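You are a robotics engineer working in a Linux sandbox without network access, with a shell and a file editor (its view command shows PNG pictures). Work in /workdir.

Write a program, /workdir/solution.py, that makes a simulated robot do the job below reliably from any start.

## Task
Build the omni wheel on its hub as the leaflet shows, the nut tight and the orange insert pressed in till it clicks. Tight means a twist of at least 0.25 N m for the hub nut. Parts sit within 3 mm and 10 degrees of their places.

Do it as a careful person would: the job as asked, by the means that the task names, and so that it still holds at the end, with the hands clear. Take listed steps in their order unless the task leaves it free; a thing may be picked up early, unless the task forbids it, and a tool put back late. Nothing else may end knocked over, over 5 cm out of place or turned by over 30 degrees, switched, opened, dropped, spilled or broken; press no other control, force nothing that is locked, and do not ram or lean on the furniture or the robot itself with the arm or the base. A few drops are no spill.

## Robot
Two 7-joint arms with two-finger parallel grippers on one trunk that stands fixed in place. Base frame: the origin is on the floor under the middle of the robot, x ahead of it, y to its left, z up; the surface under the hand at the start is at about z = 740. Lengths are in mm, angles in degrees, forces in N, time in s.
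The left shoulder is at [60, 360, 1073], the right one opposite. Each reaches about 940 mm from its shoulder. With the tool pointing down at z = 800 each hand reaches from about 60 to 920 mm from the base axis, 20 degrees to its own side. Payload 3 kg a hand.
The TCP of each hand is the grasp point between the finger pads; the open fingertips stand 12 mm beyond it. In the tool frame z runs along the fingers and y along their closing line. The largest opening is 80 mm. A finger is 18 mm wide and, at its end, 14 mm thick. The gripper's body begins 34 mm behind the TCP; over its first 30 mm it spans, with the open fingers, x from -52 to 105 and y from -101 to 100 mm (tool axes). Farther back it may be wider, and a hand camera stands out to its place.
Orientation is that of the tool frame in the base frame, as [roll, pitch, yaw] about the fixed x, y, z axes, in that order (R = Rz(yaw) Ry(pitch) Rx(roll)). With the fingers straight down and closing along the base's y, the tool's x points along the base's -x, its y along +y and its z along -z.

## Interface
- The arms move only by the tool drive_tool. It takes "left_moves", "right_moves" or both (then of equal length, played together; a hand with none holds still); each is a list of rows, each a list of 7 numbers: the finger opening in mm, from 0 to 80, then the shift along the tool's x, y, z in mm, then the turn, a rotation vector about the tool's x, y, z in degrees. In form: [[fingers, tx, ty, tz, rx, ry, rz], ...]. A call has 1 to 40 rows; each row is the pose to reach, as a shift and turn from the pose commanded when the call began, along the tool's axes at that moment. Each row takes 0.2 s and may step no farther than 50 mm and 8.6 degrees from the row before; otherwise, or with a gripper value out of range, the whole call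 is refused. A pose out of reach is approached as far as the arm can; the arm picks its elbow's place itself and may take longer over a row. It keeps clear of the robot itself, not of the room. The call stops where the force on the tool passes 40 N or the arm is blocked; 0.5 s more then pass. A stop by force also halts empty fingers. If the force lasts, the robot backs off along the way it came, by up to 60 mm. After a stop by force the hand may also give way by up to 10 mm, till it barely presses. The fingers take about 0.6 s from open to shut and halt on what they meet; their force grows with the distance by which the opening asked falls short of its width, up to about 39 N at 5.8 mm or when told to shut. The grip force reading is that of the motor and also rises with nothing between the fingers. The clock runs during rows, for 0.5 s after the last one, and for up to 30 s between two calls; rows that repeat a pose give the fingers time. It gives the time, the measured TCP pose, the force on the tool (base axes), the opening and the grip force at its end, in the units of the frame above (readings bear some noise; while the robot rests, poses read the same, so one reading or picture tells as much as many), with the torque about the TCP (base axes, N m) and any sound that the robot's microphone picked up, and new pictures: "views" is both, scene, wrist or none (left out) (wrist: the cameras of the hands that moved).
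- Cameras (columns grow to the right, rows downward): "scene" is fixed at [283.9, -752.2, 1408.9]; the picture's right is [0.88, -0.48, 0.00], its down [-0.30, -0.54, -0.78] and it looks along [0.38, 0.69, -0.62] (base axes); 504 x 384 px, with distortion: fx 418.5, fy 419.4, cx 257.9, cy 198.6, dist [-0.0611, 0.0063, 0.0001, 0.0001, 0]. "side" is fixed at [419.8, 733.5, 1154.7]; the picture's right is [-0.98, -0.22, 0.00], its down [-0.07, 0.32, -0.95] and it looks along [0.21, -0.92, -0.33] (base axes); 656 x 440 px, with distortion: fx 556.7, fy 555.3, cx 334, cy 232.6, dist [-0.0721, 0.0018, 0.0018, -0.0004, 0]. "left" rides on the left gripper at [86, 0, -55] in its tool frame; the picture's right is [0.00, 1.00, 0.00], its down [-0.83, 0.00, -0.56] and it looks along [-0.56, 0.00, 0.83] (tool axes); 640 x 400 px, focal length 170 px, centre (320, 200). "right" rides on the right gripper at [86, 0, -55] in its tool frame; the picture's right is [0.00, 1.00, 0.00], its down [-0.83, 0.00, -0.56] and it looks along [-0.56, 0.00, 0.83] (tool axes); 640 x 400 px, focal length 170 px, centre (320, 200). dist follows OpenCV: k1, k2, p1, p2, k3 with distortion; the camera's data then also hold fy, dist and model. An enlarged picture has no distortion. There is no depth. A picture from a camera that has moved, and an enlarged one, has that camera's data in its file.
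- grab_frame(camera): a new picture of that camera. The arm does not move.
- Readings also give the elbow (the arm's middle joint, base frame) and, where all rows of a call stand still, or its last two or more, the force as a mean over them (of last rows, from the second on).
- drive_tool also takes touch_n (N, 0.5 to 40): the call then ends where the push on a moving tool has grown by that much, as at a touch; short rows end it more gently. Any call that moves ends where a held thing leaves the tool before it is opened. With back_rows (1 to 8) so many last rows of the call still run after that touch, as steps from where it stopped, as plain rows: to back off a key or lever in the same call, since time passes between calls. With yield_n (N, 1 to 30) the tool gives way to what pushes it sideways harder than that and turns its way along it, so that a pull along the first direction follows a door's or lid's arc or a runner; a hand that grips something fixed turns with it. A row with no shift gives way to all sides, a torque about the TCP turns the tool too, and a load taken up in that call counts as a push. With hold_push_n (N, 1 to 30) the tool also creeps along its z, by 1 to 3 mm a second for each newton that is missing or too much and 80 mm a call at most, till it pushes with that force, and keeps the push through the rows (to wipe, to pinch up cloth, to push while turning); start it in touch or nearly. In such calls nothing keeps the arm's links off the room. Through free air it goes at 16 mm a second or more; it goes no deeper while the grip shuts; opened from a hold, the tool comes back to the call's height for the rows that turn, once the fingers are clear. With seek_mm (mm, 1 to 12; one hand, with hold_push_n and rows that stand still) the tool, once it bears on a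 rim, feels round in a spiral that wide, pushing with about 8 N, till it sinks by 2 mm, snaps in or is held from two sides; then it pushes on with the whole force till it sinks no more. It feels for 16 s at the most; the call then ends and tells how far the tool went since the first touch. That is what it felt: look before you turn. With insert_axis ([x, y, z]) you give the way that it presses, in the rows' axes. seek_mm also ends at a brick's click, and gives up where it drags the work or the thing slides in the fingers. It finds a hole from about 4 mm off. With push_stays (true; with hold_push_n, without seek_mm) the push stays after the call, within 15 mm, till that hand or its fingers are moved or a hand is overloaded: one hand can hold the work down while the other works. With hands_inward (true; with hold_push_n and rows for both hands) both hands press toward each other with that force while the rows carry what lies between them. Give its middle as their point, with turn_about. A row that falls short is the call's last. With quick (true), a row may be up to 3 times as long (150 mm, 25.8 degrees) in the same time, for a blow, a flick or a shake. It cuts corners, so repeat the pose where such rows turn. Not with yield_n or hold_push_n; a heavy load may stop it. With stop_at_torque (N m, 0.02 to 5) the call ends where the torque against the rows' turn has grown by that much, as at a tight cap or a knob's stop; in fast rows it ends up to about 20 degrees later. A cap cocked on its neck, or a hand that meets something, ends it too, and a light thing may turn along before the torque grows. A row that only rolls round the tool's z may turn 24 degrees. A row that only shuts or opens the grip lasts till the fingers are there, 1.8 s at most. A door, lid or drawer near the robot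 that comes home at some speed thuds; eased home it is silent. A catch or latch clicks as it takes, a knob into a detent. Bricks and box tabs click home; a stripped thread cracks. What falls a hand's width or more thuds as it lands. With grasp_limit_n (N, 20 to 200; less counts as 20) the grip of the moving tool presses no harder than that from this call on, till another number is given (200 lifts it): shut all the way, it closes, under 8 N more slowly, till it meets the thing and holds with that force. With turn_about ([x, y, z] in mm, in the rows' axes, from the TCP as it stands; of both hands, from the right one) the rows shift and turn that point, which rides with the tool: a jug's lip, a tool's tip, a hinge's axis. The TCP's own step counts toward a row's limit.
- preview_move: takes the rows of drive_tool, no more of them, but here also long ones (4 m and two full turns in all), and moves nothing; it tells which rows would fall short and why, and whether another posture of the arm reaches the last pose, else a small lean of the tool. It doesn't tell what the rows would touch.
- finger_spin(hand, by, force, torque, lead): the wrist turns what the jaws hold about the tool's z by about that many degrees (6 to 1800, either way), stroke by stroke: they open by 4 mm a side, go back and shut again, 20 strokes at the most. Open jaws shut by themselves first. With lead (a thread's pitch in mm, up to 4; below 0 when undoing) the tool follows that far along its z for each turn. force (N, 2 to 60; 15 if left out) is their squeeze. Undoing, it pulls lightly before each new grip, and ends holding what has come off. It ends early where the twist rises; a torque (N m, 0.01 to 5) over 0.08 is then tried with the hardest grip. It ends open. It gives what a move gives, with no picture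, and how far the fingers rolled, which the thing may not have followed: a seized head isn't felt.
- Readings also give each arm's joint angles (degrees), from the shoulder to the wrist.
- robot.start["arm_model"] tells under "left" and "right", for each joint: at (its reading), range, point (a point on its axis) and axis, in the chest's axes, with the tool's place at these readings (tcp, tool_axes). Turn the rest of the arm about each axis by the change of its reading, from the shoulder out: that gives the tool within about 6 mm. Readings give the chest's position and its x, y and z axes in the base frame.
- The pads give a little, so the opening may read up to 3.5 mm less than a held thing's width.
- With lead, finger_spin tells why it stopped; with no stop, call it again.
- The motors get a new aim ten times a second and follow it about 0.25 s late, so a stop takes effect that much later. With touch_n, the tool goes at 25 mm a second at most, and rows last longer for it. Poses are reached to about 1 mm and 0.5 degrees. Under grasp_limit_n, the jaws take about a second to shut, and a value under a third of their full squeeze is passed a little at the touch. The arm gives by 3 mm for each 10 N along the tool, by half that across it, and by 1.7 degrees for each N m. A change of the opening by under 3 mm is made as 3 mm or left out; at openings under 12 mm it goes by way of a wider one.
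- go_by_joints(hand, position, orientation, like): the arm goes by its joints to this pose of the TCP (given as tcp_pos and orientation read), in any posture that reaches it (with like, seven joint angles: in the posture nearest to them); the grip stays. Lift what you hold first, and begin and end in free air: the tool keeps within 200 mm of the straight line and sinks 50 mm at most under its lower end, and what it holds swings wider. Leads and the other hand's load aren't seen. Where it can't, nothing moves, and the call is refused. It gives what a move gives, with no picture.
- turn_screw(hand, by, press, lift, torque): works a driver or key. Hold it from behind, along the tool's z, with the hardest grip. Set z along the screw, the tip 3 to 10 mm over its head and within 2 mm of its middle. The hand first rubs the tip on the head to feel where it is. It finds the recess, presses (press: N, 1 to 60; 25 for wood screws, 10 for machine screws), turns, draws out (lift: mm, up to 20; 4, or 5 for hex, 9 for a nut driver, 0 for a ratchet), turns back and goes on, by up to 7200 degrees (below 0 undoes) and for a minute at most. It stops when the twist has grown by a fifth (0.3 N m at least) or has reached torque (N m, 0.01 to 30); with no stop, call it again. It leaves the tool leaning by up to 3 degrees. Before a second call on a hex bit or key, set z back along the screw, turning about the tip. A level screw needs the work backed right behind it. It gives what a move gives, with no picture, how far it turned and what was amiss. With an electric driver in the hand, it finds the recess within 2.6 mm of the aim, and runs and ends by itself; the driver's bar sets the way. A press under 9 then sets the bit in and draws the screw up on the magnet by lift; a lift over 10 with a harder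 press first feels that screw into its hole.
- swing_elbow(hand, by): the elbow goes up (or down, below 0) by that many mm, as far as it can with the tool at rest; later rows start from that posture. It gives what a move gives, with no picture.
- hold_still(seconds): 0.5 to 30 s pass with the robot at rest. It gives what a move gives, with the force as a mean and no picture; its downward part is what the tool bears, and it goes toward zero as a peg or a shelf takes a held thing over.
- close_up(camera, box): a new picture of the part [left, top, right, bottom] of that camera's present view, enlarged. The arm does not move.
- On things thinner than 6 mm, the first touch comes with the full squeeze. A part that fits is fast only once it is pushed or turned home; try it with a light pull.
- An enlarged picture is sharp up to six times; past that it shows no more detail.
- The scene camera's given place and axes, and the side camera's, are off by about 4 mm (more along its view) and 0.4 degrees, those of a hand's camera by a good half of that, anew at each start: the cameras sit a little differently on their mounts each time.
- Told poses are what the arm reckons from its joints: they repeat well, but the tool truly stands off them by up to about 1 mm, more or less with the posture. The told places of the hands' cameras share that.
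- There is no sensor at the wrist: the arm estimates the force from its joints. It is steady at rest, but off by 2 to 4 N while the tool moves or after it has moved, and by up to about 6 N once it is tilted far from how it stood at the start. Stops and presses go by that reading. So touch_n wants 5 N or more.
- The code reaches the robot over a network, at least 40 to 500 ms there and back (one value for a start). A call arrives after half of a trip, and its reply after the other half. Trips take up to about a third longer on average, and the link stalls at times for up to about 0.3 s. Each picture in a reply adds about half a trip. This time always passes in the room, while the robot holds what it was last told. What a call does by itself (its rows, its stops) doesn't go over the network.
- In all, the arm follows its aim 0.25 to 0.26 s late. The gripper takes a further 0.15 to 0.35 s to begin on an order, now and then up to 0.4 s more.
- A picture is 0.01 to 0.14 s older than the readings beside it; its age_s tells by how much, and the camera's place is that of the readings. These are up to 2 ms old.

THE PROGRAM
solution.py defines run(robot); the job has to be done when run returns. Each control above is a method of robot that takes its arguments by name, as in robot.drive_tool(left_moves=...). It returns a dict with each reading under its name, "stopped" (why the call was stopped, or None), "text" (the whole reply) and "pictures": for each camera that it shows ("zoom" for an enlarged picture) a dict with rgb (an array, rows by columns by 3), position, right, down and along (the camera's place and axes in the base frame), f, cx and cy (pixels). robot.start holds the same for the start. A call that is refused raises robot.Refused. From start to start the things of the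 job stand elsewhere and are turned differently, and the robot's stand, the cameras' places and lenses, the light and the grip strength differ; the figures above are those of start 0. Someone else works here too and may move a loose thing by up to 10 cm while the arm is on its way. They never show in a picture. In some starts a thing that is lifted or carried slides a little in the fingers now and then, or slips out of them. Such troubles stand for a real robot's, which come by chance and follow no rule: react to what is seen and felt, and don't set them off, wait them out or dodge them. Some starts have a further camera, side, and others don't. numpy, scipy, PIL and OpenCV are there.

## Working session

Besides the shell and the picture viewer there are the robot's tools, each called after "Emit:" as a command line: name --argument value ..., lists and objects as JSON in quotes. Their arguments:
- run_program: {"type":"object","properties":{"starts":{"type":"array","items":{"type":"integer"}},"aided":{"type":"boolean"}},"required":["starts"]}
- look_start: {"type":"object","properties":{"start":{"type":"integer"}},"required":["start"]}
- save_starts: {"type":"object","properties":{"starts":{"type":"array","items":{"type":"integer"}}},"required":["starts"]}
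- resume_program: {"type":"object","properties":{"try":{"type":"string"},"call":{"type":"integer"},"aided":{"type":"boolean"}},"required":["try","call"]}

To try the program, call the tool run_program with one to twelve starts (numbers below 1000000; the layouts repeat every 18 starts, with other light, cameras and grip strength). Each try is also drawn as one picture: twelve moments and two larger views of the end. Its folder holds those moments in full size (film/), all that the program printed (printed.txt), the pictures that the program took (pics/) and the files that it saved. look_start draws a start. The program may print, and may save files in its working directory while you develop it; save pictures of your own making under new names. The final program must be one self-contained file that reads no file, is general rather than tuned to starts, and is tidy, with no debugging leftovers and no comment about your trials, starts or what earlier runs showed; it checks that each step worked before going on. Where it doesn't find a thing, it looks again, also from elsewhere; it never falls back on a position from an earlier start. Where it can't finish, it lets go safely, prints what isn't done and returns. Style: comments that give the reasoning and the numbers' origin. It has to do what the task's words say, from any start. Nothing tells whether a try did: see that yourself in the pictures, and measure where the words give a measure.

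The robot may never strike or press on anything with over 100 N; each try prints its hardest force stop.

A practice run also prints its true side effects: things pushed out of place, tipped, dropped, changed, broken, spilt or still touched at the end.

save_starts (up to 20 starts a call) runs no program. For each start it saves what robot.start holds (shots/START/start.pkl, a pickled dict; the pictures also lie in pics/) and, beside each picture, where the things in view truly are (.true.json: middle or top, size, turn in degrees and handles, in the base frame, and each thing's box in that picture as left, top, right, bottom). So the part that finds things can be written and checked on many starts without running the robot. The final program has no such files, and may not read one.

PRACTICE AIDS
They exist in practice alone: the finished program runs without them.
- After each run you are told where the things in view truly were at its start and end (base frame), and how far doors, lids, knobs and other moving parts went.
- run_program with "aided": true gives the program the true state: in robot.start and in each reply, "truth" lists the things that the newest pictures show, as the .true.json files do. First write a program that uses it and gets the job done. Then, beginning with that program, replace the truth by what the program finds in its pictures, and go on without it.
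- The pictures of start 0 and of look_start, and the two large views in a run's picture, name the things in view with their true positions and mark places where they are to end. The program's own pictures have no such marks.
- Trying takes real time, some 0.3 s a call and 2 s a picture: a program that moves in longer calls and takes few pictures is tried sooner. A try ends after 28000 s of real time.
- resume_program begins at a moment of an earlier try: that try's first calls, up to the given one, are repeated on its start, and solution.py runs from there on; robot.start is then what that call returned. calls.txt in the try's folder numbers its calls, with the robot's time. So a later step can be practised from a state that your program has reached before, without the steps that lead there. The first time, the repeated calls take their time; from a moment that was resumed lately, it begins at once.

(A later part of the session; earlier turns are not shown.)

```bash
cd /workdir; cat src/a_head.py src/b_shapes.py
```

```text
"""Build the omni wheel on its hub, in the leaflet's order.

Six rollers go into the blue bottom plate, then the white middle plate, six
more rollers, the blue top plate, the nut (tightened) and the orange insert
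(pressed in till it clicks).

The hand cameras find the parts by fitting their known outlines to the edges in
the pictures.  Every grip is planned against a height map of the table and a
model of the hand.  Before a part goes in, it and its place are measured in the
same pictures, so that errors of the camera's mount and of the arm cancel.

Lengths are in mm, angles in degrees, forces in N.  A pose is a 4 x 4 matrix.
"""
import collections
import contextlib
import dataclasses
import functools
import itertools
import math

import cv2
import numpy as np
from scipy.ndimage import gaussian_filter1d, map_coordinates
from scipy.spatial.transform import Rotation

TIGHT = 0.25    # N m, the twist that the task asks of the nut
PATIENCE = 6    # mishaps at one and the same part, before the program gives up

X, Y, Z = np.eye(3)


class Trouble(Exception):
    """A step did not work out; the message tells what was seen or felt."""


# ------------------------------------------------------------------ geometry

def turn(vector):
    """The rotation matrix of a rotation vector in degrees."""
    return cv2.Rodrigues(np.radians(np.asarray(vector, float)))[0]


def turn_vector(rotation):
    return Rotation.from_matrix(rotation).as_rotvec(degrees=True)


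def pose(position=(0, 0, 0), rotation=np.eye(3)):
    matrix = np.eye(4)
    matrix[:3, :3], matrix[:3, 3] = rotation, position
    return matrix


def upright(position, yaw=0.0):
    return pose(position, turn(Z * yaw))


def shifted(frame, shift):
    """The same frame, moved along the base's axes."""
    return pose(frame[:3, 3] + shift, frame[:3, :3])


def turned_about(frame, point, vector):
    return pose(point, turn(vector)) @ shifted(frame, -point)


def inverse(frame):
    return pose(-frame[:3, :3].T @ frame[:3, 3], frame[:3, :3].T)


def place(frame, points):
    return points @ frame[:3, :3].T + frame[:3, 3]


def unit(vectors):
    return vectors / np.sqrt(dot(vectors, vectors) + 1e-18)


def dot(a, b):
    return (a * b).sum(-1, keepdims=True)


def heading(vector):
    return math.degrees(math.atan2(vector[1], vector[0]))


def wrap(angle, period=360.0):
    return (angle + period / 2) % period - period / 2


def apart(a, b):
    """The level distance between two poses."""
    return float(np.linalg.norm(a[:2, 3] - b[:2, 3]))


def angle_between(a, b):
    cosine = (np.sum(a[:3, :3] * b[:3, :3]) - 1) / 2
    return math.degrees(math.acos(min(1.0, max(-1.0, cosine))))


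def straight(start, goal, step=30.0):
    """Poses on the straight way to a goal that is turned by less than a quarter turn."""
    shift, rotation = goal[:3, 3] - start[:3, 3], turn_vector(goal[:3, :3] @ start[:3, :3].T)
    steps = math.ceil(max(np.linalg.norm(shift) / step, np.linalg.norm(rotation) / 6, 1))
    return [pose(start[:3, 3] + shift * k, turn(rotation * k) @ start[:3, :3])
            for k in np.arange(1, steps + 1) / steps]


def tilt_of(frame):
    return math.degrees(math.acos(min(1.0, frame[2, 2])))


def around(degrees):
    """Level unit vectors with these headings."""
    angles = np.radians(degrees)
    return np.stack([np.cos(angles), np.sin(angles), np.zeros_like(angles)], -1)


DOWN = np.diag([-1.0, 1.0, -1.0])   # fingers down, camera on the robot's side


def pointing_down(position, yaw=0.0, lean=(0, 0, 0)):
    """A tool pose: fingers down, turned by yaw, then leaned by a level rotation vector."""
    return pose(position, turn(lean) @ turn(Z * yaw) @ DOWN)


def yaw_and_lean(tool):
    """The inverse of pointing_down."""
    axis = np.cross(-Z, tool[:3, 2])
    lean = unit(axis) * math.degrees(math.atan2(np.linalg.norm(axis), -tool[2, 2]))
    return heading(-turn(-lean) @ tool[:3, 0]), lean


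# -------------------------------------------------------------------- shapes
# The parts' sizes were measured in enlarged pictures, to about 0.1 mm.

SIXTHS = np.arange(6) * 60.0
STAR_RADIUS = 60.35
SEAT_RADIUS = 51.7      # of the notches that take a roller's pins
SEAT_DEPTH = 2.8        # a seated roller's axis under its plate's top
HUB_HEIGHT = 33.3       # the bottom plate's top over the table
HEX_TOP, THREAD_TOP = 39.6, 49.0    # over the bottom plate's top


def circle(radius):
    return radius * around(np.arange(0, 360, 7.5))[:, :2]


def hexagon(across_flats):
    """With a flat that faces along x."""
    return across_flats / math.sqrt(3) * around(SIXTHS + 30)[:, :2]


def star(gap_heading):
    """A plate's outline: six gaps, 31.3 mm wide where a roller lies, narrower inside."""
    half = [(math.sqrt(STAR_RADIUS ** 2 - 15.67 ** 2), 15.67), (41.0, 15.67), (27.0, 8.46)]
    gap = [(x, -y) for x, y in half] + half[::-1]
    sector = np.vstack([gap, STAR_RADIUS * around(np.linspace(21, 39, 4))[:, :2]])
    return np.vstack([sector @ turn(Z * (gap_heading + a))[:2, :2].T for a in SIXTHS])


def along_outline(polygon, spacing):
    """Evenly spaced points on a closed polygon, and its directions there."""
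    sides = np.roll(polygon, -1, 0) - polygon
    lengths = np.linalg.norm(sides, axis=1)
    ends = np.cumsum(lengths)
    at = np.arange(spacing / 2, ends[-1], spacing)
    side = np.searchsorted(ends, at)
    directions = sides[side] / lengths[side, None]
    return polygon[side] + directions * (at - ends[side] + lengths[side])[:, None], directions


def at_height(points, z):
    return np.column_stack([points, np.broadcast_to(z, len(points))])


def fill(image, polygon, value):
    """Fill a polygon given as (row, column), to a sixteenth of a cell."""
    cv2.fillPoly(image, [np.round(polygon[:, ::-1] * 16).astype(np.int32)], float(value), shift=4)


class Prisms:
    """A part made of upright prisms (outline, bottom, top), listed upward, and a hole.

    tint: the weights of red, green and blue that set it off from its surroundings.
    rims: outlines whose top edge is followed all round.  Of the others only the
    silhouette is used, where the tint tells inside from outside.
    rough: how far a true edge may lie off the outline.
    """
    CELL, HALF = 0.5, 64.0

    def __init__(self, name, colour, tint, prisms, hole, period, rims=(), spacing=2.0, rough=0.4):
        self.name, self.colour, self.tint, self.period = name, colour, np.array(tint, float), period
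        self.rough = rough
        self.bottom, self.top = prisms[0][1], prisms[-1][2]
        self.radius = max(np.linalg.norm(outline, axis=1).max() for outline, _, _ in prisms)
        self.low, self.high = np.full((2, 257, 257), np.nan, np.float32)
        for (outline, _, top), (upper, bottom, _) in zip(prisms, prisms[::-1]):
            fill(self.high, (outline + self.HALF) / self.CELL, top)
            fill(self.low, (upper + self.HALF) / self.CELL, bottom)
        fill(self.high, (hole + self.HALF) / self.CELL, np.nan)
        walls = list(prisms) + [(hole[::-1], self.bottom, self.top)]
        rings = []
        for index, (outline, bottom, top) in enumerate(walls):
            points, directions = along_outline(outline, spacing)
            rings.append(np.column_stack([points, directions,
                                          np.tile([bottom, top, index in rims], (len(points), 1))]))
        self.rings = np.vstack(rings)
        self.rims_only = colour == "white"
        solid = ~np.isnan(self.high)
        xy = np.argwhere(solid) * self.CELL - self.HALF
        self.cloud = np.vstack([at_height(xy, self.high[solid]), at_height(xy, self.low[solid])]
                               + [at_height(along_outline(outline, 0.7)[0], z)
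                                  for outline, bottom, top in prisms for z in np.arange(bottom, top, 1.0)])

    def blocks(self, points, eye, behind):
        """Whether the sight lines to these points meet the part (also behind them, if asked)."""
        first = np.full(len(points), self.bottom) if behind else points[:, 2] + 0.5
        z = first[:, None] + (self.top - first[:, None]) * np.linspace(0.02, 0.98, 20)
        rays = (eye - points)[:, :2] / np.maximum(eye[2] - points[:, 2:], 1.0)
        xy = points[:, None, :2] + (z - points[:, 2:])[..., None] * rays[:, None]
        i, j = np.clip(np.round((xy + self.HALF) / self.CELL).astype(int), 0, 256).transpose(2, 0, 1)
        return ((z > self.low[i, j]) & (z < self.high[i, j])).any(1)

    def edges(self, eye, with_rims=True):
        """Edge points seen from the eye, their tangents and their outward normals."""
        xy, (bottom, top, rim) = self.rings[:, :2], self.rings[:, 4:].T
        tangents = at_height(self.rings[:, 2:4], 0.0)
        normals = np.cross(tangents, Z)
        rim = rim > 0
        facing = ((eye[:2] - xy) * normals[:, :2]).sum(1) > 0
        points = at_height(xy, np.where(facing & ~rim, bottom, top))
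        seen = rim & ~self.blocks(points + Z * 0.2, eye, False) & with_rims
        if not self.rims_only:
            seen |= ~rim & ~self.blocks(points + normals, eye, True)
        return points[seen], tangents[seen], normals[seen]


class Barrel:
    """A roller along x: a parabolic barrel with a pin at each end."""
    name, colour, tint, period = "roller", "red", np.array([1.0, -1.0, 0.0]), 180
    HALF_LENGTH, MIDDLE, END, PIN_TIP, PIN = 15.0, 10.0, 8.15, 20.0, 1.6
    bottom, top, radius, rims_only, rough = -MIDDLE, MIDDLE, PIN_TIP, False, 0.4

    def __init__(self):
        x, angle = (grid.ravel() for grid in np.meshgrid(np.linspace(-20, 20, 81), np.arange(0, 360, 3.0)))
        radius = np.where(abs(x) > self.HALF_LENGTH, self.PIN, self.girth(x))
        self.cloud = np.column_stack([x, radius[:, None] * around(angle)[:, :2]])

    def girth(self, x):
        return self.MIDDLE - (self.MIDDLE - self.END) * (x / self.HALF_LENGTH) ** 2

    def edges(self, eye, with_rims=True):
        """The silhouette: where sight lines graze the barrel, and parts of the two end circles."""
        bend = 2 * (self.MIDDLE - self.END) / self.HALF_LENGTH ** 2
        x = np.linspace(-0.92, 0.92, 19) * self.HALF_LENGTH
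        cosine = (self.girth(x) - bend * x * (eye[0] - x)) / math.hypot(eye[1], eye[2])
        x, spread = x[abs(cosine) < 1], np.degrees(np.arccos(cosine[abs(cosine) < 1]))
        x = np.tile(x, 2)
        radial = around(heading(eye[1:]) + np.concatenate([spread, -spread]))[:, :2]
        points = [np.column_stack([x, self.girth(x)[:, None] * radial])]
        normals = [np.column_stack([bend * x, radial])]
        tangents = [np.cross(normals[0], points[0] - eye)]
        ring = np.roll(around(np.arange(0, 360, 10.0)), 1, 1)
        for end in (-1, 1):
            rim = self.END * ring + X * end * self.HALF_LENGTH
            side = ring + X * end * bend * self.HALF_LENGTH
            seen = (((eye - rim) * side).sum(1) > 0) != (end * eye[0] > self.HALF_LENGTH)
            points.append(rim[seen])
            normals.append(side[seen] + X * end)
            tangents.append(np.cross(X, ring[seen]))
        return np.vstack(points), unit(np.vstack(tangents)), unit(np.vstack(normals))


# All frames have x through a flat of the hub's hexagon when the part is in its place.
# The bottom plate's frame, the wheel's frame, lies in its top; the others' in their undersides.
BLUE, ORANGE, GREY = (-1, 0, 1), (1, 0, -1), np.full(3, 1 / 3)
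BOTTOM_PLATE = Prisms("bottom plate", "blue", BLUE, [(star(0), -13, 0)], circle(0.1), 60)
WHITE_PLATE = Prisms("white plate", "white", GREY, [(star(0), 0, 9), (star(30), 9, 22), (circle(21), 22, 31)],
                     hexagon(28.8), 60, rims=(1, 2, 3))
TOP_PLATE = Prisms("top plate", "blue", BLUE, [(star(30), 0, 9), (circle(26), 9, 18)], hexagon(28.8), 60)
NUT = Prisms("nut", "dark", -GREY, [(circle(23.7), 0, 11)], circle(13.3), None, rough=0.8)     # it is knurled
INSERT = Prisms("insert", "orange", ORANGE, [(circle(8.95), 0, 6.95), (circle(12.33), 6.95, 18.3)], hexagon(13), 60,
                rims=(2,), spacing=1.2)
HUB = Prisms("hub", "white", GREY, [(hexagon(28), 0, HEX_TOP), (circle(12), HEX_TOP, THREAD_TOP)], circle(9.1),
             None, rims=(1, 2), spacing=1.0)
ROLLER = Barrel()
# How high each part's frame stands over the wheel's frame when it is in its place.
LEVEL = {WHITE_PLATE: 0.0, TOP_PLATE: 22.0, NUT: 40.0, INSERT: THREAD_TOP - 6.5}


def finger_boxes(narrow, wide):
    """The room that the fingers take between two openings, as boxes (low corner, high
    corner) in the tool frame.  Behind the pads they flare outward by 12 mm."""
    steps = [(9, 14, -6.5, 12), (10, 19, -13, -6.5), (10, 23, -19, -13), (10, 27, -34, -19)]
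    finger = np.array([[(-x, narrow / 2, back), (x, wide / 2 + y, front)] for x, y, back, front in steps])
    return np.vstack([finger, np.sort(finger * [1, -1, 1], 1)])


# The palm, its wider back, the plug's housing, the camera, its rod, and the wrist.
BODY_BOXES = np.array([[(-22, -101, -64), (22, 101, -34)], [(-32, -103, -105), (32, 103, -64)],
                       [(-52, -17, -100), (-18, 17, -40)], [(70, -18, -80), (108, 18, -40)],
                       [(20, -8, -95), (70, 8, -58)], [(-48, -48, -160), (48, 48, -100)]], float)
```

```bash
cd /workdir; cat src/c_vision.py src/d_arm.py
```

```text
# -------------------------------------------------------------------- vision

# Colours as (log red/green, log green/blue) where the table is neutral, and how far
# from that a pixel may lie.  The wooden trays read (0.2, 0.35), yellow cables (0.2, 1.2).
CHROMA = {"red": (0.9, 0.05, 0.4), "blue": (-0.35, -0.48, 0.33), "white": (0.0, 0.0, 0.25)}
CELL = 2.0      # of the plan views in which parts are sought
SEEN = 0.45     # a true part scores 0.6 to 1, anything else mostly under 0.4


def white_gains(views):
    """Most of a survey's pixels show the grey table: find the gains that make it neutral."""
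    pixels = np.vstack([view.rgb[::8, ::8].reshape(-1, 3) for view in views]) + 1.0
    cast = np.log(pixels / pixels[:, 1:2])
    usual = np.median(cast, 0)
    for _ in range(3):
        usual = np.median(cast[abs(cast - usual).max(1) < 0.08], 0)
    return np.exp(-usual)


def chroma(colours):
    logs = np.log(colours + 0.05)
    return logs[..., 0] - logs[..., 1], logs[..., 1] - logs[..., 2]


def likeness(colours, colour):
    """From 0 to 1: how much each pixel looks like that colour."""
    if colour == "dark":    # the nut reads 0.1 to 0.3 of the table, shadows over 0.45
        return np.clip((0.5 - colours.max(-1)) / 0.2, 0, 1)
    if colour == "orange":  # by its hue, which a gloss doesn't change: 0.57 to 0.75, wood 0.45, red 0.95
        red, green, blue = np.moveaxis(colours, -1, 0)
        hue = (red - green) / np.maximum(red - blue, 1e-3)
        return np.clip((0.18 - abs(hue - 0.66)) / 0.06, 0, 1) * (blue < 0.65 * red)
    a, b, spread = CHROMA[colour]
    red, yellow = chroma(colours)
    return np.clip(2.5 - 2 * np.hypot(red - a, yellow - b) / spread, 0, 1)


class View:
    """One picture of a hand camera, with the state of that hand."""

    def __init__(self, picture, arm):
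        self.rgb, self.arm = picture["rgb"], arm
        self.focal, self.centre = picture["f"], np.array([picture["cx"], picture["cy"]])
        left, _, right = np.linalg.svd(np.column_stack([picture[k] for k in ("right", "down", "along")]))
        self.told = pose(picture["position"], left @ right)
        self.tool, self.width = arm.pose, arm.width
        self.hub = None     # its pose, where it may hide the part that is measured

    @property
    def camera(self):
        return self.told @ self.arm.mount

    def colours(self):
        """White balanced, and scaled so that the table reads about 1."""
        image = self.rgb * self.arm.white.astype(np.float32)
        return image / np.float32(max(np.percentile(image[::4, ::4, 1], 60), 20))

    def project(self, points):
        """Pixel places of points in the camera's frame; (0, 0) is the first pixel's middle."""
        return self.focal * points[..., :2] / np.maximum(points[..., 2:], 1.0) + self.centre - 0.5

    def within(self, pixels, margin):
        return ((pixels > margin) & (pixels < np.array(self.rgb.shape[1::-1]) - 1 - margin)).all(-1)

    def shows(self, points, margin=3.0):
        """Which points (base frame) lie in the picture and are not behind the hand or the hub."""
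        pixels = self.project(place(inverse(self.camera), points))
        shown = self.within(pixels, margin)
        # The hand comes into the picture from 14 degrees under the camera's axis.
        low_down = shown & (pixels[..., 1] > self.centre[1] + 0.25 * self.focal)
        to_tool = inverse(self.tool)
        eye = place(to_tool, self.camera[:3, 3])
        rays = place(to_tool, points[low_down]) - eye + 1e-9
        free = np.ones(len(rays), bool)
        for box in [*finger_boxes(self.width, self.width), BODY_BOXES[0]]:
            low, high = (box[0] - eye) / rays, (box[1] - eye) / rays
            enter, leave = np.minimum(low, high).max(-1), np.maximum(low, high).min(-1)
            free &= (enter > leave) | (enter > 1) | (leave < 0)
        shown[low_down] = free
        if self.hub is not None:
            to_hub = inverse(self.hub)
            shown[shown] = ~HUB.blocks(place(to_hub, points[shown]), place(to_hub, self.camera[:3, 3]), False)
        return shown

    def plan(self, grid):
        """The picture resampled on a grid of points, and a weight that favours looking straight down."""
        rays = grid - self.camera[:3, 3]
        lengths = np.linalg.norm(rays, axis=-1)
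        image = cv2.GaussianBlur(self.colours, (0, 0), 0.3 * CELL * self.focal / lengths.min())
        pixels = self.project(place(inverse(self.camera), grid)).astype(np.float32)
        return cv2.remap(image, pixels, None, cv2.INTER_LINEAR), self.shows(grid) * (rays[..., 2] / lengths) ** 12


def level_grid(low, high, z):
    x, y = np.meshgrid(np.arange(low[0], high[0], CELL), np.arange(low[1], high[1], CELL), indexing="ij")
    return np.stack([x, y, np.full_like(x, z)], -1)


def blend(views, grid, measure):
    """The weighted mean over the views of a measure taken in each one's plan."""
    total, weights = 0.0, 1e-9
    for view in views:
        image, weight = view.plan(grid)
        total, weights = total + np.atleast_3d(measure(image)) * weight[..., None], weights + weight
    return (total / weights[..., None]).astype(np.float32)


def edge_directions(image):
    """Edges as vectors of twice their angle, so that it doesn't matter which side is brighter."""
    logs = np.log(image.mean(-1) + 0.05)
    along_x, along_y = np.gradient(logs)
    return np.dstack([along_x ** 2 - along_y ** 2, 2 * along_x * along_y]) / (
        along_x ** 2 + along_y ** 2 + 0.03 ** 2)[..., None]


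def template(shape, yaw):
    """What the part should look like in a plan view; it scores 1 on a perfect match."""
    half = int(shape.radius / CELL) + 5
    frame = upright([half * CELL, half * CELL, 0], yaw)
    if shape.rims_only:
        points, _, normals = shape.edges(Z * 1e4)
        normals = normals @ frame[:3, :3].T
        kernel = np.zeros((2 * half + 1, 2 * half + 1, 2), np.float32)
        np.add.at(kernel, tuple(np.round(place(frame, points)[:, :2] / CELL).astype(int).T),
                  around(2 * np.degrees(np.arctan2(normals[:, 1], normals[:, 0])))[:, :2] / len(points))
        return kernel
    inside = np.zeros((2 * half + 1, 2 * half + 1), np.uint8)
    cloud = shape.cloud[abs(shape.cloud[:, 0]) <= ROLLER.HALF_LENGTH] if shape is ROLLER else shape.cloud
    inside[tuple(np.round(place(frame, cloud[::3] * [0.95, 0.95, 1])[:, :2] / CELL).astype(int).T)] = 1
    rim = cv2.dilate(inside, disc(4)) - cv2.dilate(inside, disc(1))
    return (inside / inside.sum() - rim / rim.sum()).astype(np.float32)


def disc(radius):
    return cv2.getStructuringElement(cv2.MORPH_ELLIPSE, (2 * radius + 1,) * 2)


def search(views, shape, low, high, z, count):
    """Rough poses, best first, of such a part whose frame stands at height z within a rectangle."""
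    margin = shape.radius + 6 * CELL
    seen_at = z + (22.0 if shape.rims_only else (shape.bottom + shape.top) / 2)    # the white star's top
    grid = level_grid(np.subtract(low, margin), np.add(high, margin), seen_at)
    evidence = blend(views, grid, edge_directions if shape.rims_only
                     else lambda image: likeness(image, shape.colour))
    yaws = [0.0] if shape in (NUT, INSERT) else np.linspace(0, shape.period, 15, endpoint=False)
    kernels = [template(shape, yaw) for yaw in yaws]
    scores = np.array([cv2.matchTemplate(evidence, kernel, cv2.TM_CCORR) for kernel in kernels])
    best, half, found = scores.max(0), len(kernels[0]) // 2, []
    while len(found) < count and best.max() > 0.3:
        i, j = np.unravel_index(best.argmax(), best.shape)
        found.append(upright([*grid[i + half, j + half, :2], z], yaws[scores[:, i, j].argmax()]))
        cv2.circle(best, (int(j), int(i)), int(0.8 * shape.radius / CELL), 0, -1)
    return found


def match_edges(view, image, shape, frame, reach):
    """Seek the part's edges up to reach mm across where its pose puts them.

    Gives the offsets found (pixels), how they change with a small shift and turn of the
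    part and of the camera, the pixels to a mm, and how many edge points were in view.
    """
    to_camera = inverse(view.camera) @ frame
    points, tangents, normals = shape.edges(inverse(to_camera)[:3, 3])
    scale = view.focal / max(to_camera[2, 3], 30.0)
    width = max(reach * scale, 2.0)
    shown = view.shows(place(frame, points), width + 2)
    points, tangents, normals = points[shown], tangents[shown], normals[shown]
    seen = place(to_camera, points)
    pixels = view.project(seen)
    along = unit(view.project(place(to_camera, points + 0.01 * tangents)) - pixels)
    across = along[:, ::-1] * [1, -1]
    outward = view.project(place(to_camera, points + 0.01 * normals)) - pixels
    across *= np.where((across * outward).sum(1) < 0, -1, 1)[:, None]

    step = max(0.5, width / 16)
    offsets = step * np.arange(-int(width / step) - 4, int(width / step) + 5)
    spots = (pixels[:, None, None] + offsets[:, None, None] * across[:, None, None]
             + np.array([-1.0, 0.0, 1.0])[:, None] * along[:, None, None])
    profiles = map_coordinates(image, [spots[..., 1], spots[..., 0]], order=1, mode="nearest").mean(2)
    falls = -gaussian_filter1d(profiles, 1.6, axis=1, order=1)
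    if shape.rims_only:     # white on grey may be lit either way
        falls = abs(falls)
    elif shape is NUT:      # its top may shine
        falls = np.maximum(falls, -0.5 * falls)
    # Of two like edges, take the nearer.
    peak = (falls * (1 - 0.4 * (offsets / width) ** 2))[:, 4:-4].argmax(1) + 4
    rows = np.arange(len(peak))
    peak += falls[rows[:, None], peak[:, None] + [-1, 0, 1]].argmax(1) - 1
    before, top, after = (falls[rows, peak + k] for k in (-1, 0, 1))
    found = (top >= before) & (top >= after) & (top > 0.008)    # a step of about 3 % of the table's level
    offset = offsets[peak] + step * np.clip(0.5 * (before - after) / np.minimum(before - 2 * top + after, -1e-9), -1, 1)

    slope = np.column_stack([across, -(across * seen[:, :2]).sum(1) / seen[:, 2]]) * view.focal / seen[:, 2:]
    local = slope @ to_camera[:3, :3]
    by_part = np.hstack([local, np.radians(np.cross(points, local))])
    by_camera = -np.hstack([slope, np.radians(np.cross(seen, slope))])
    return offset[found], np.hstack([by_part, by_camera])[found], np.full(found.sum(), scale), len(points)


def small_move(vector):
    return pose(vector[:3], turn(vector[3:]))


def fit(views, shape, frame, leeway, reach=5.0, mount_leeway=(1e-4,) * 6):
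    """Move a pose till the part's edges lie on those in the pictures.

    leeway: how far it is expected to be off, along and about its own axes.  With a
    mount_leeway, the place of the (one) camera on its hand is corrected as well.
    Gives the pose and the share of the visible edge points that lie on an edge.
    """
    images = [view.colours @ shape.tint.astype(np.float32) for view in views]
    stiffness = np.diag(1 / np.concatenate([leeway, mount_leeway]) ** 2)
    moved, share = np.zeros(12), 0.0
    for window in np.geomspace(reach, 0.5, 6):
        matches = [match_edges(view, image, shape, frame, window) for view, image in zip(views, images)]
        offsets, slopes, scales = (np.concatenate([match[k] for match in matches]) for k in range(3))
        if len(offsets) < 12:
            return frame, 0.0
        move, tolerance = np.zeros(12), np.maximum(window * scales / 4, 0.6)
        for softer in (3, 2, 1, 1):     # Cauchy weights, so that stray edges count little
            weights = 1 / (1 + ((offsets - slopes @ move) / (softer * tolerance)) ** 2) / tolerance ** 2
            move = np.linalg.solve((slopes.T * weights) @ slopes + stiffness,
                                   (slopes.T * weights) @ offsets - stiffness @ moved)
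        frame, moved = frame @ small_move(move[:6]), moved + move
        if mount_leeway[0] > 0.01:
            views[0].arm.mount = views[0].arm.mount @ small_move(move[6:])
        on_edge = abs(offsets - slopes @ move) < np.maximum(shape.rough * scales, 1.2)
        share = on_edge.sum() / sum(match[3] for match in matches)
    return frame, share


def coloured(view, shape, frame):
    """For each edge point in view: whether the colour just inside is the part's, and just outside is not."""
    to_camera = inverse(view.camera) @ frame
    points, _, normals = shape.edges(inverse(to_camera)[:3, 3], with_rims=shape.rims_only)
    shown = view.shows(place(frame, points), 8)
    if not shown.any():
        return np.zeros(1)
    pixels = view.project(place(to_camera, points[shown]))
    outward = unit(view.project(place(to_camera, (points + 0.01 * normals)[shown])) - pixels)
    outward *= 2.5 * view.focal / to_camera[2, 3]
    inside, outside = (likeness(cv2.remap(view.colours, (pixels + side * outward)[None].astype(np.float32), None,
                                          cv2.INTER_LINEAR)[0], shape.colour) for side in (-1, 1))
    return inside if shape.rims_only else inside - outside


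def refine(views, shape, frame, leeway, reach=6.0, known=False):
    """fit, from several first guesses where a turn is too fine for the search to tell.

    The second value is a score from 0 to 1 of both edges and colour.  For a part that
    is known to be there, edges alone count: from near, a gloss may hide its colour.
    """
    turns = (0, 20, -20) if shape is INSERT and not known else (0,)
    frame, share = max((fit(views, shape, frame @ upright([0, 0, 0], by), leeway, reach) for by in turns),
                       key=lambda result: result[1])
    colour = 1 if known else np.concatenate([coloured(view, shape, frame) for view in views]).mean()
    return frame, min(share, colour + 0.1)


def lying_leeway(shape, height, tilt):
    """How far a loose part may be from a guess.  A roller shows no turn about its x, the nut none about its z."""
    return 6, 6, height, 1e-3 if shape is ROLLER else tilt, tilt, 10 if shape.period else 1e-3


def levelled(frame):
    """A small tilt is an error of sight: a part on the table lies flat."""
    return upright(frame[:3, 3], heading(frame[:3, 0])) if tilt_of(frame) < 4 else frame


def find(views, shape, low, high, z, count):
    """(pose, score) of the parts of that shape within a rectangle, best first."""
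    found = []
    for guess in search(views, shape, low, high, z, count):
        near = [view for view in views if view.within(view.project((inverse(view.camera) @ guess)[:3, 3]), 20)]
        near = sorted(near, key=lambda view: apart(view.camera, guess))[:3]
        if near:
            found.append(refine(near, shape, guess, lying_leeway(shape, 15, 1.5), 7.0))
    distinct = []
    for frame, score in sorted(found, key=lambda result: -result[1]):
        if score > SEEN and all(np.linalg.norm(frame[:3, 3] - other[:3, 3]) > 12 for other, _ in distinct):
            distinct.append((levelled(frame), score))
    return distinct


# ---------------------------------------------------------------------- arms

# The hand camera in the tool frame, as the robot's description gives it.
CAMERA = pose([86, 0, -55], np.array([[0, 1, 0], [-0.826, 0, -0.564], [-0.564, 0, 0.826]]).T)
FOCAL, PICTURE = 170.0, np.array([640.0, 400.0])
# From the arm model: shoulder to elbow, elbow to wrist, the forearm's axis off
# that line, and the wrist's offsets beside and behind the TCP.
UPPER_ARM, FOREARM, FOREARM_SKEW, WRIST_BESIDE, WRIST_BEHIND = 326.6, 392.8, 12.1, 88.0, 207.0


class Arm:
    def __init__(self, robot, side):
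        self.robot, self.side = robot, side
        self.sign = 1 if side == "left" else -1
        model = robot.start["arm_model"][side]
        self.shoulder = np.add(robot.start["chest position"], model["point"][0])
        self.roll_range = model["range"][6]
        self.mount = np.eye(4)      # where the camera truly sits, in its told frame
        self.white = np.ones(3)     # the gains that make the table neutral in its pictures
        self.load = self.grip = None
        self.heard_click = False    # since it last began to lower something
        self.read(robot.start)
        self.opening = min(self.width, 80.0)    # the opening last asked for

    def read(self, reply):
        angles = reply[self.side + "_orientation"]
        self.pose = pose(reply[self.side + "_tcp_pos"],
                         Rotation.from_euler("xyz", angles, degrees=True).as_matrix())
        self.width = reply[self.side + "_gripper_width"]
        self.squeeze = reply[self.side + "_grip_force"]
        self.twist, self.roll = (reply[self.side + "_joint angles"][k] for k in (2, 6))
        self.heard_click |= any(sound in str(reply.get("heard")) for sound in ("click", "snap"))
        return reply

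    def call(self, control, **arguments):
        """A call that is broken off may have moved the arm, so it is read anew then, too."""
        try:
            return self.read(control(**arguments))
        except self.robot.Refused as refusal:
            self.read(self.robot.hold_still(seconds=0.5))
            self.opening = self.opening if self.load else min(self.width, 80.0)
            raise Trouble(refusal) from refusal

    def posture(self, tool):
        """Estimate, for an elbow that points up: the reach to spare, the last joint's angle, and
        how far the wrist is swung out of the arm's plane.  It takes a stack of poses, too."""
        x, y, along, position = np.moveaxis(tool[..., :3, :], -1, 0)
        flange = position - WRIST_BEHIND * along - self.shoulder
        outward = unit(flange * [1, 1, 0])
        beside = unit(outward - along * dot(outward, along))
        for _ in range(3):
            wrist = flange - WRIST_BESIDE * beside
            span = np.sqrt(dot(wrist, wrist))
            ahead = wrist / span
            cosine = (FOREARM ** 2 + span ** 2 - UPPER_ARM ** 2) / (2 * FOREARM * span)
            dip = np.arccos(np.minimum(1.0, cosine)) + math.radians(FOREARM_SKEW)
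            forearm = ahead * np.cos(dip) - unit(Z - ahead * ahead[..., 2:]) * np.sin(dip)
            beside = unit(forearm - along * dot(forearm, along))
            beside *= np.sign(dot(beside, outward))
        roll = self.sign * np.degrees(np.arctan2(-dot(beside, y), -dot(beside, x)))
        middle = sum(self.roll_range) / 2
        swing = np.degrees(np.arccos(np.minimum(dot(unit(beside * [1, 1, 0]), outward), 1)))
        return UPPER_ARM + FOREARM - span[..., 0], middle + wrap(roll[..., 0] - middle), swing[..., 0]

    def strain(self, tool):
        """A cost that grows as the pose nears the arm's limits; infinite past them.  The estimate
        is good to about 1 mm for the reach, and to about 10 degrees for the last joint."""
        spare, roll, swing = self.posture(tool)
        free = np.minimum(roll - self.roll_range[0], self.roll_range[1] - roll)
        excess = np.maximum([(35 - spare) / 16, (10 - spare) / 2, (30 - free) / 8, (swing - 35) / 12], 0)
        return np.where((spare < 3) | (free < 10), np.inf, excess.sum(0))

    def sweep(self, start, goal, roll=None):
        """Poses from start to goal, turning the way that keeps the last joint (at roll, or
        as it now is) within its range.  Steps stay well under a row's 50 mm and 8.6 degrees."""
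        roll = self.roll if roll is None else roll
        (yaw, lean), (goal_yaw, goal_lean) = yaw_and_lean(start), yaw_and_lean(goal)
        swing = wrap(heading(goal[:3, 3] - self.shoulder) - heading(start[:3, 3] - self.shoulder))
        expected = swing + self.sign * (self.posture(goal)[1] - roll)
        by = expected + wrap(goal_yaw - yaw - expected)
        shift, tip = goal[:3, 3] - start[:3, 3], goal_lean - lean
        steps = math.ceil(max(np.linalg.norm(shift) / 35, math.hypot(by, np.linalg.norm(tip)) / 7, 1))
        return [pointing_down(start[:3, 3] + shift * k, yaw + by * k, lean + tip * k)
                for k in np.arange(1, steps + 1) / steps]

    def rows(self, poses):
        """Rows count from the measured pose, so what one call falls short is made up by the next."""
        rows, rotation = [], np.zeros(3)
        for tool in poses:
            local = inverse(self.pose) @ tool
            short = turn_vector(local[:3, :3])      # past half a turn, go on the long way round
            rotation = min(short, short - 360 * unit(short), key=lambda way: np.linalg.norm(way - rotation))
            rows.append([float(v) for v in (self.opening, *local[:3, 3], *rotation)])
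        return rows

    def drive(self, poses, **options):
        """Play the poses; tell why that stopped, if it did.  24 rows turn under half a turn."""
        stopped = None
        while poses and not stopped:
            if self.off(poses[0]) > 42 or angle_between(self.pose, poses[0]) > 8:      # it fell short
                poses = straight(self.pose, poses[0]) + poses[1:]
            moves, poses = {self.side + "_moves": self.rows(poses[:24])}, poses[24:]
            stopped = self.call(self.robot.drive_tool, **moves, **options)["stopped"]
            if self.load and (self.width < self.grip.width / 2 or "left the tool" in (stopped or "")):
                name, self.load = self.load.shape.name, None
                raise Trouble(f"the {name} slipped from the fingers")
        return stopped

    def line(self, goal, step=30.0, **options):
        return self.drive(straight(self.pose, goal, step), **options)

    def off(self, goal):
        return float(np.linalg.norm(self.pose[:3, 3] - goal[:3, 3]))

    def align(self, goal, within, **options):
        """A move ends some 0.3 mm and 0.3 degrees off, by chance: repeat it till it is near enough."""
        for tries in range(8):
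            stopped = self.line(goal, **options)
            slack = 1 + tries / 8
            if stopped or apart(self.pose, goal) < within * slack and angle_between(self.pose, goal) < 0.5 * slack:
                return stopped
        if self.off(goal) > 2:
            raise Trouble(f"the {self.side} hand fell short")
        return None

    def lower(self, by, force):
        """Straight down till it meets that force.  At 7 mm a second the stop, which comes
        0.25 s late, adds about 5 N."""
        self.heard_click = False
        return self.line(shifted(self.pose, -Z * by), step=1.4, touch_n=force)

    def press(self, force):
        """Push along the fingers for 2.4 s.  Unlike plain rows, this keeps the arm from skating outward."""
        self.drive([self.pose] * 12, hold_push_n=force)

    def set_opening(self, opening):
        """The gripper may begin late, so wait till it is there, or till it stands still and squeezes."""
        self.opening = float(opening)
        for _ in range(4):
            before = self.width
            self.drive([self.pose] * 3)
            if abs(self.width - opening) < 1.5 or opening < self.width and (
                    self.squeeze > 25 or self.squeeze > 8 and abs(self.width - before) < 0.3):
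                return

    def reaches(self, poses):
        """Ask the robot itself, which also knows its body and the other arm."""
        every = math.ceil(len(poses) / 39)
        moves = {self.side + "_moves": self.rows(poses[every - 1:-1:every] + poses[-1:])}
        return "every row is in reach" in self.robot.preview_move(**moves)["text"]

    def unwind(self, position):
        """Point down there with the elbow on top (these joint angles), whatever posture it had."""
        with contextlib.suppress(Trouble):
            self.call(self.robot.go_by_joints, hand=self.side, position=position, orientation=[180, 0, 180],
                      like=[-14, 15, 0, 110, 0, 57, -14])

    def spin(self, by, squeeze, torque):
        """Turn the nut (1.5 mm a turn) between the fingers; tell whether it resisted with that torque."""
        reply = self.call(self.robot.finger_spin, hand=self.side, by=by, force=squeeze, torque=torque, lead=1.5)
        self.opening = min(self.width, 80.0)
        return "torque asked for" in (reply["stopped"] or "")

    def picture(self, box):
        reply = self.robot.close_up(camera=self.side, box=[float(v) for v in box])
        return View(reply["pictures"]["zoom"], self)

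    def look(self, point, radius):
        """An enlarged picture of what lies within radius of a point."""
        x, y, depth = place(inverse(self.pose @ CAMERA), np.asarray(point, float))
        centre = PICTURE / 2 + FOCAL * np.array([x, y]) / depth
        zoom = np.clip(200 * depth / (FOCAL * radius), 1.05, 6)
        half = PICTURE / 2 / zoom
        centre = np.clip(centre, half, PICTURE - half)
        return self.picture([*(centre - half), *(centre + half)])
```

```bash
cd /workdir; cat src/e_plan.py
```

```text
# ------------------------------------------------------------------ planning

# The part of the table that the hands can work on, and the height map's extent (1 mm cells).
WORK_LOW, WORK_HIGH = np.array([320.0, -570.0]), np.array([910.0, 570.0])
MAP_LOW, MAP_SIZE = np.array([200.0, -760.0]), np.array([900, 1520])


@dataclasses.dataclass(eq=False)
class Part:
    shape: object
    frame: np.ndarray

    @property
    def middle(self):
        return place(self.frame, Z * (self.shape.bottom + self.shape.top) / 2)


def cells(points):
    return tuple(np.clip((points[..., k] - (MAP_LOW[k] - 0.5)).astype(int), 0, MAP_SIZE[k] - 1) for k in (0, 1))


@functools.lru_cache(100)
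def footprint(shape, numbers):
    """The map's cells under a part, and its heights there; numbers are those of its pose."""
    points = place(np.reshape(numbers, (4, 4)), shape.cloud)
    points = points[np.argsort(-points[:, 2])]
    highest = points[np.unique(np.ravel_multi_index(cells(points), MAP_SIZE), return_index=True)[1]]
    return cells(highest), highest[:, 2]


def with_parts(ground, parts):
    heights = ground.copy()
    for part in parts:
        under, tops = footprint(part.shape, tuple(part.frame.flat))
        heights[under] = np.maximum(heights[under], tops)
    return heights


def box_skin(boxes, margin, spacing):
    """Points on the sides and front faces of boxes that are widened by a margin."""
    skins = []
    for low, high in boxes + np.array([[-1, -1, 0], [1, 1, 0]]) * margin:
        axes = [np.linspace(a, b, math.ceil((b - a) / step) + 1)
                for a, b, step in zip(low, high, (spacing, spacing, 2 * spacing))]
        grid = np.stack(np.meshgrid(*axes), -1).reshape(-1, 3)
        skins.append(grid[(grid[:, :2] == low[:2]).any(1) | (grid == high).any(1)])
    return np.vstack(skins)


@functools.cache
def hand_skin(narrow, wide, margin):
    """The hand's surface with a side margin.  The body, far from the measured part and near
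    things that are less well known, keeps three times that to the sides and twice that below."""
    return np.vstack([box_skin(finger_boxes(narrow, wide), margin, 2.5),
                      box_skin(BODY_BOXES, 3 * margin, 6.0) + 2 * margin * Z])


def clearance(heights, tool, skin):
    points = place(tool, skin)
    return float((points[:, 2] - heights[cells(points)]).min())


def backed(tool, by):
    return tool @ pose(-Z * by)


@dataclasses.dataclass(eq=False)
class Grip:
    held: np.ndarray    # the part's pose in the tool frame
    width: float        # of the part between the pads
    opening: float
    cost: float
    final: bool         # whether the part can go into the wheel from this grip


def list_grips(shape):
    """Ways to hold a part, cheapest first.  Pitching the tool about its closing line brings the
    wrist nearer to the shoulder and lifts the camera over things."""
    grips = []

    def add(point, yaw, pitch, depth, width, spare, cost, final):
        """The point of the part lies depth beyond the TCP; the fingertips are at 12."""
        tool = backed(pose(point, turn(Z * yaw) @ DOWN @ turn(Y * pitch)), depth)
        grips.append(Grip(inverse(tool), width, width + 2 * spare, cost + (pitch / 14) ** 2, final))

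    if shape is ROLLER:
        # By the end faces, with the fingertips 1.8 mm over the pins: closing squares it and centres it
        # along its axis, where it has least play, and at its seat the fingers stay over the plate.
        for spare in (3.5, 2):
            add(Z * (ROLLER.PIN + 1.8), 90, 0, 12, 30, spare, 3.5 - spare, True)
        # Across the barrel, even askew, for one that is hard to get at.  It must then be put down again.
        for skew, pitch, depth, spare in itertools.product(range(-32, 33, 16), range(-32, 33, 4), (7, 9.5), (5, 3)):
            add([0, 0, 0], skew, pitch, depth, 20, spare + abs(skew) // 6,
                abs(skew) / 5 + (depth - 7) / 2 + (5 - spare) / 2, False)
    else:
        # Plates by the boss with the fingertips just over the star, the nut low, the insert by the
        # top of its head, so that the fingertips still clear the nut when it is home.
        tips, width, pitches = {WHITE_PLATE: (23.5, 42, (0, 6, 12)), TOP_PLATE: (10.5, 52, (0, 6, 12)),
                                NUT: (2.5, 48, (0, 7, 14, 21)), INSERT: (9.5, 25, (0, 7, 14, 21))}[shape]
        for yaw, pitch, spare in itertools.product((0, 15, 30, 45) if shape.period else (0,),
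                                                   sorted({*pitches, *(-p for p in pitches)}), (6, 3)):
            corner = 9 * math.sin(math.radians(abs(pitch)))     # how much lower a pad's corner hangs
            add(Z * (tips + corner), yaw, pitch, 12, width, spare, (6 - spare) / 2,
                shape not in (NUT, INSERT) or abs(pitch) < 10)      # these two are pressed down
    return sorted(grips, key=lambda grip: grip.cost)


GRIPS = {shape: list_grips(shape) for shape in (ROLLER, WHITE_PLATE, TOP_PLATE, NUT, INSERT)}


@functools.cache
def likenesses(shape, in_wheel):
    """The costs and the poses of the turns that leave the part looking the same.

    At a seat, a lean of 15 degrees would bring a fingertip's corner onto the plate before the
    pins are half in their notches, and a camera on the hub's side has the hub in its way.
    """
    if shape is not ROLLER:
        yaws = np.arange(0, 360, shape.period or 15)
        return np.zeros(len(yaws)), np.array([upright([0, 0, 0], yaw) for yaw in yaws])
    rolls, gentle, inside = (range(-12, 13, 4), 6, 4.0) if in_wheel else (range(-32, 33, 4), 12, 0.0)
    turns = list(itertools.product(rolls, (0, 1)))
    return (np.array([(roll / gentle) ** 2 + inside * end for roll, end in turns]),
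            np.array([pose(rotation=turn(X * roll) @ turn(Z * 180 * end)) for roll, end in turns]))


BACK_OFF = 16.0     # along the fingers: the tips then are clear of a roller or a boss
CHOICE = 2.0        # options that cost this much more than the best one are not looked at


def stances(arm, heights, shape, frame, grip, opening, in_wheel=False, limit=math.inf):
    """(cost, tool pose), cheapest first, of ways that the hand can hold the part there and back away."""
    costs, turns = likenesses(shape, in_wheel)
    tools = frame @ turns @ inverse(grip.held)
    costs = np.where(tools[:, 2, 2] < -0.75, costs + arm.strain(tools), np.inf)     # leaning 41 degrees at most
    tight, roomy = (hand_skin(grip.width - 2, opening, margin) for margin in (0.8, 3.5))
    options = []
    for index in np.argsort(costs):
        cost, tool = costs[index], tools[index]
        if not cost < limit:
            break
        room = clearance(heights, tool, tight)
        if room > 0.3 and clearance(heights, backed(tool, BACK_OFF), tight) > 0.3:
            cost += np.clip(1 - clearance(heights, tool, roomy), 0, 6) / 2 + max(0.0, 2 - room)
            options.append((cost, tool))
            limit = min(limit, cost + CHOICE)
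    return sorted(options, key=lambda option: option[0])


@dataclasses.dataclass(eq=False)
class Plan:
    cost: float
    arm: Arm
    part: Part
    grip: Grip
    pick: np.ndarray    # tool poses
    put: np.ndarray
    goal: np.ndarray    # the part's pose


def release_opening(grip):
    return grip.width + 5.0


def list_plans(arms, heights, part, goals, into_wheel):
    """The cheapest ways to take a part to one of the goals."""
    shape, plans, limit = part.shape, [], math.inf
    for grip, arm in itertools.product(GRIPS[shape], arms):
        if grip.cost > limit:
            break
        if into_wheel and not grip.final or np.linalg.norm(part.middle - arm.shoulder) > 1000:
            continue
        for cost, pick in stances(arm, heights, shape, part.frame, grip, grip.opening, False, limit - grip.cost)[:2]:
            cost += grip.cost
            for goal in goals:
                for more, put in stances(arm, heights, shape, goal, grip, release_opening(grip),
                                         into_wheel, limit - cost)[:2]:
                    roll = abs(arm.posture(pick)[1] - arm.posture(put)[1])
                    plans.append(Plan(cost + more + roll / 250, arm, part, grip, pick, put, goal))
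                    limit = min(limit, plans[-1].cost + CHOICE)
    return plans


def grip_cost(arms, heights, part, final):
    """What the best way to take hold of the part costs; infinite if there is none."""
    best = math.inf
    for grip, arm in itertools.product(GRIPS[part.shape], arms):
        if grip.cost < best and (grip.final or not final):
            for cost, _ in stances(arm, heights, part.shape, part.frame, grip, grip.opening, False, best - grip.cost):
                best = min(best, grip.cost + cost)
    return best


def map_ground(views, wheel, parts):
    """The heights of the table and of what stands on it besides the parts.

    There is no depth, so heights go by looks: large red or black things (the boxes of a
    wiring board) count as 64 mm high, and yellowish ones (trays, cables) as 9 mm.  Behind the
    last part the leaflet leans, rising at about 50 degrees.
    """
    table = wheel[2, 3] - HUB_HEIGHT
    grid = level_grid(MAP_LOW, MAP_LOW + MAP_SIZE, table + 7)

    def looks(image):
        red, yellow = chroma(image)
        return np.dstack([(yellow > 0.18) & (red < 0.45) & (red > 0.05),
                          (likeness(image, "red") > 0.5) | (image.max(-1) < 0.33)]).astype(np.float32)

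    flat, tall = (blend(views, grid, looks) > 0.5).astype(np.uint8).transpose(2, 0, 1).copy()
    tall[np.linalg.norm(grid[..., :2] - wheel[:2, 3], axis=-1) < STAR_RADIUS + 25] = 0
    tall = cv2.morphologyEx(cv2.morphologyEx(tall, cv2.MORPH_CLOSE, disc(3)), cv2.MORPH_OPEN, disc(14))
    for part in parts:
        if part.shape is INSERT:    # its blurred edge looks like wood
            flat[np.linalg.norm(grid[..., :2] - part.middle[:2], axis=-1) < INSERT.radius + 6] = 0
    ground = np.full(MAP_SIZE, table, np.float32)
    for mask, height, grow in ((flat, 8.5, 0), (tall, 64.0, 5)):
        mask = cv2.dilate(cv2.morphologyEx(mask, cv2.MORPH_OPEN, np.ones((2, 2)) if grow else disc(1)), disc(grow))
        for outline in cv2.findContours(mask, cv2.RETR_EXTERNAL, cv2.CHAIN_APPROX_SIMPLE)[0]:
            if cv2.contourArea(outline) > 12:
                fill(ground, cv2.convexHull(outline)[:, 0, ::-1] * CELL, table + height)
    fill(ground, circle(64) + wheel[:2, 3] - MAP_LOW, table + 8)    # the hub's foot
    return ground


def with_leaflet(ground, foot, table):
    x = MAP_LOW[0] + np.arange(MAP_SIZE[0], dtype=np.float32)
    return np.maximum(ground, table + 1.2 * (x[:, None] - foot)).astype(np.float32)
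```

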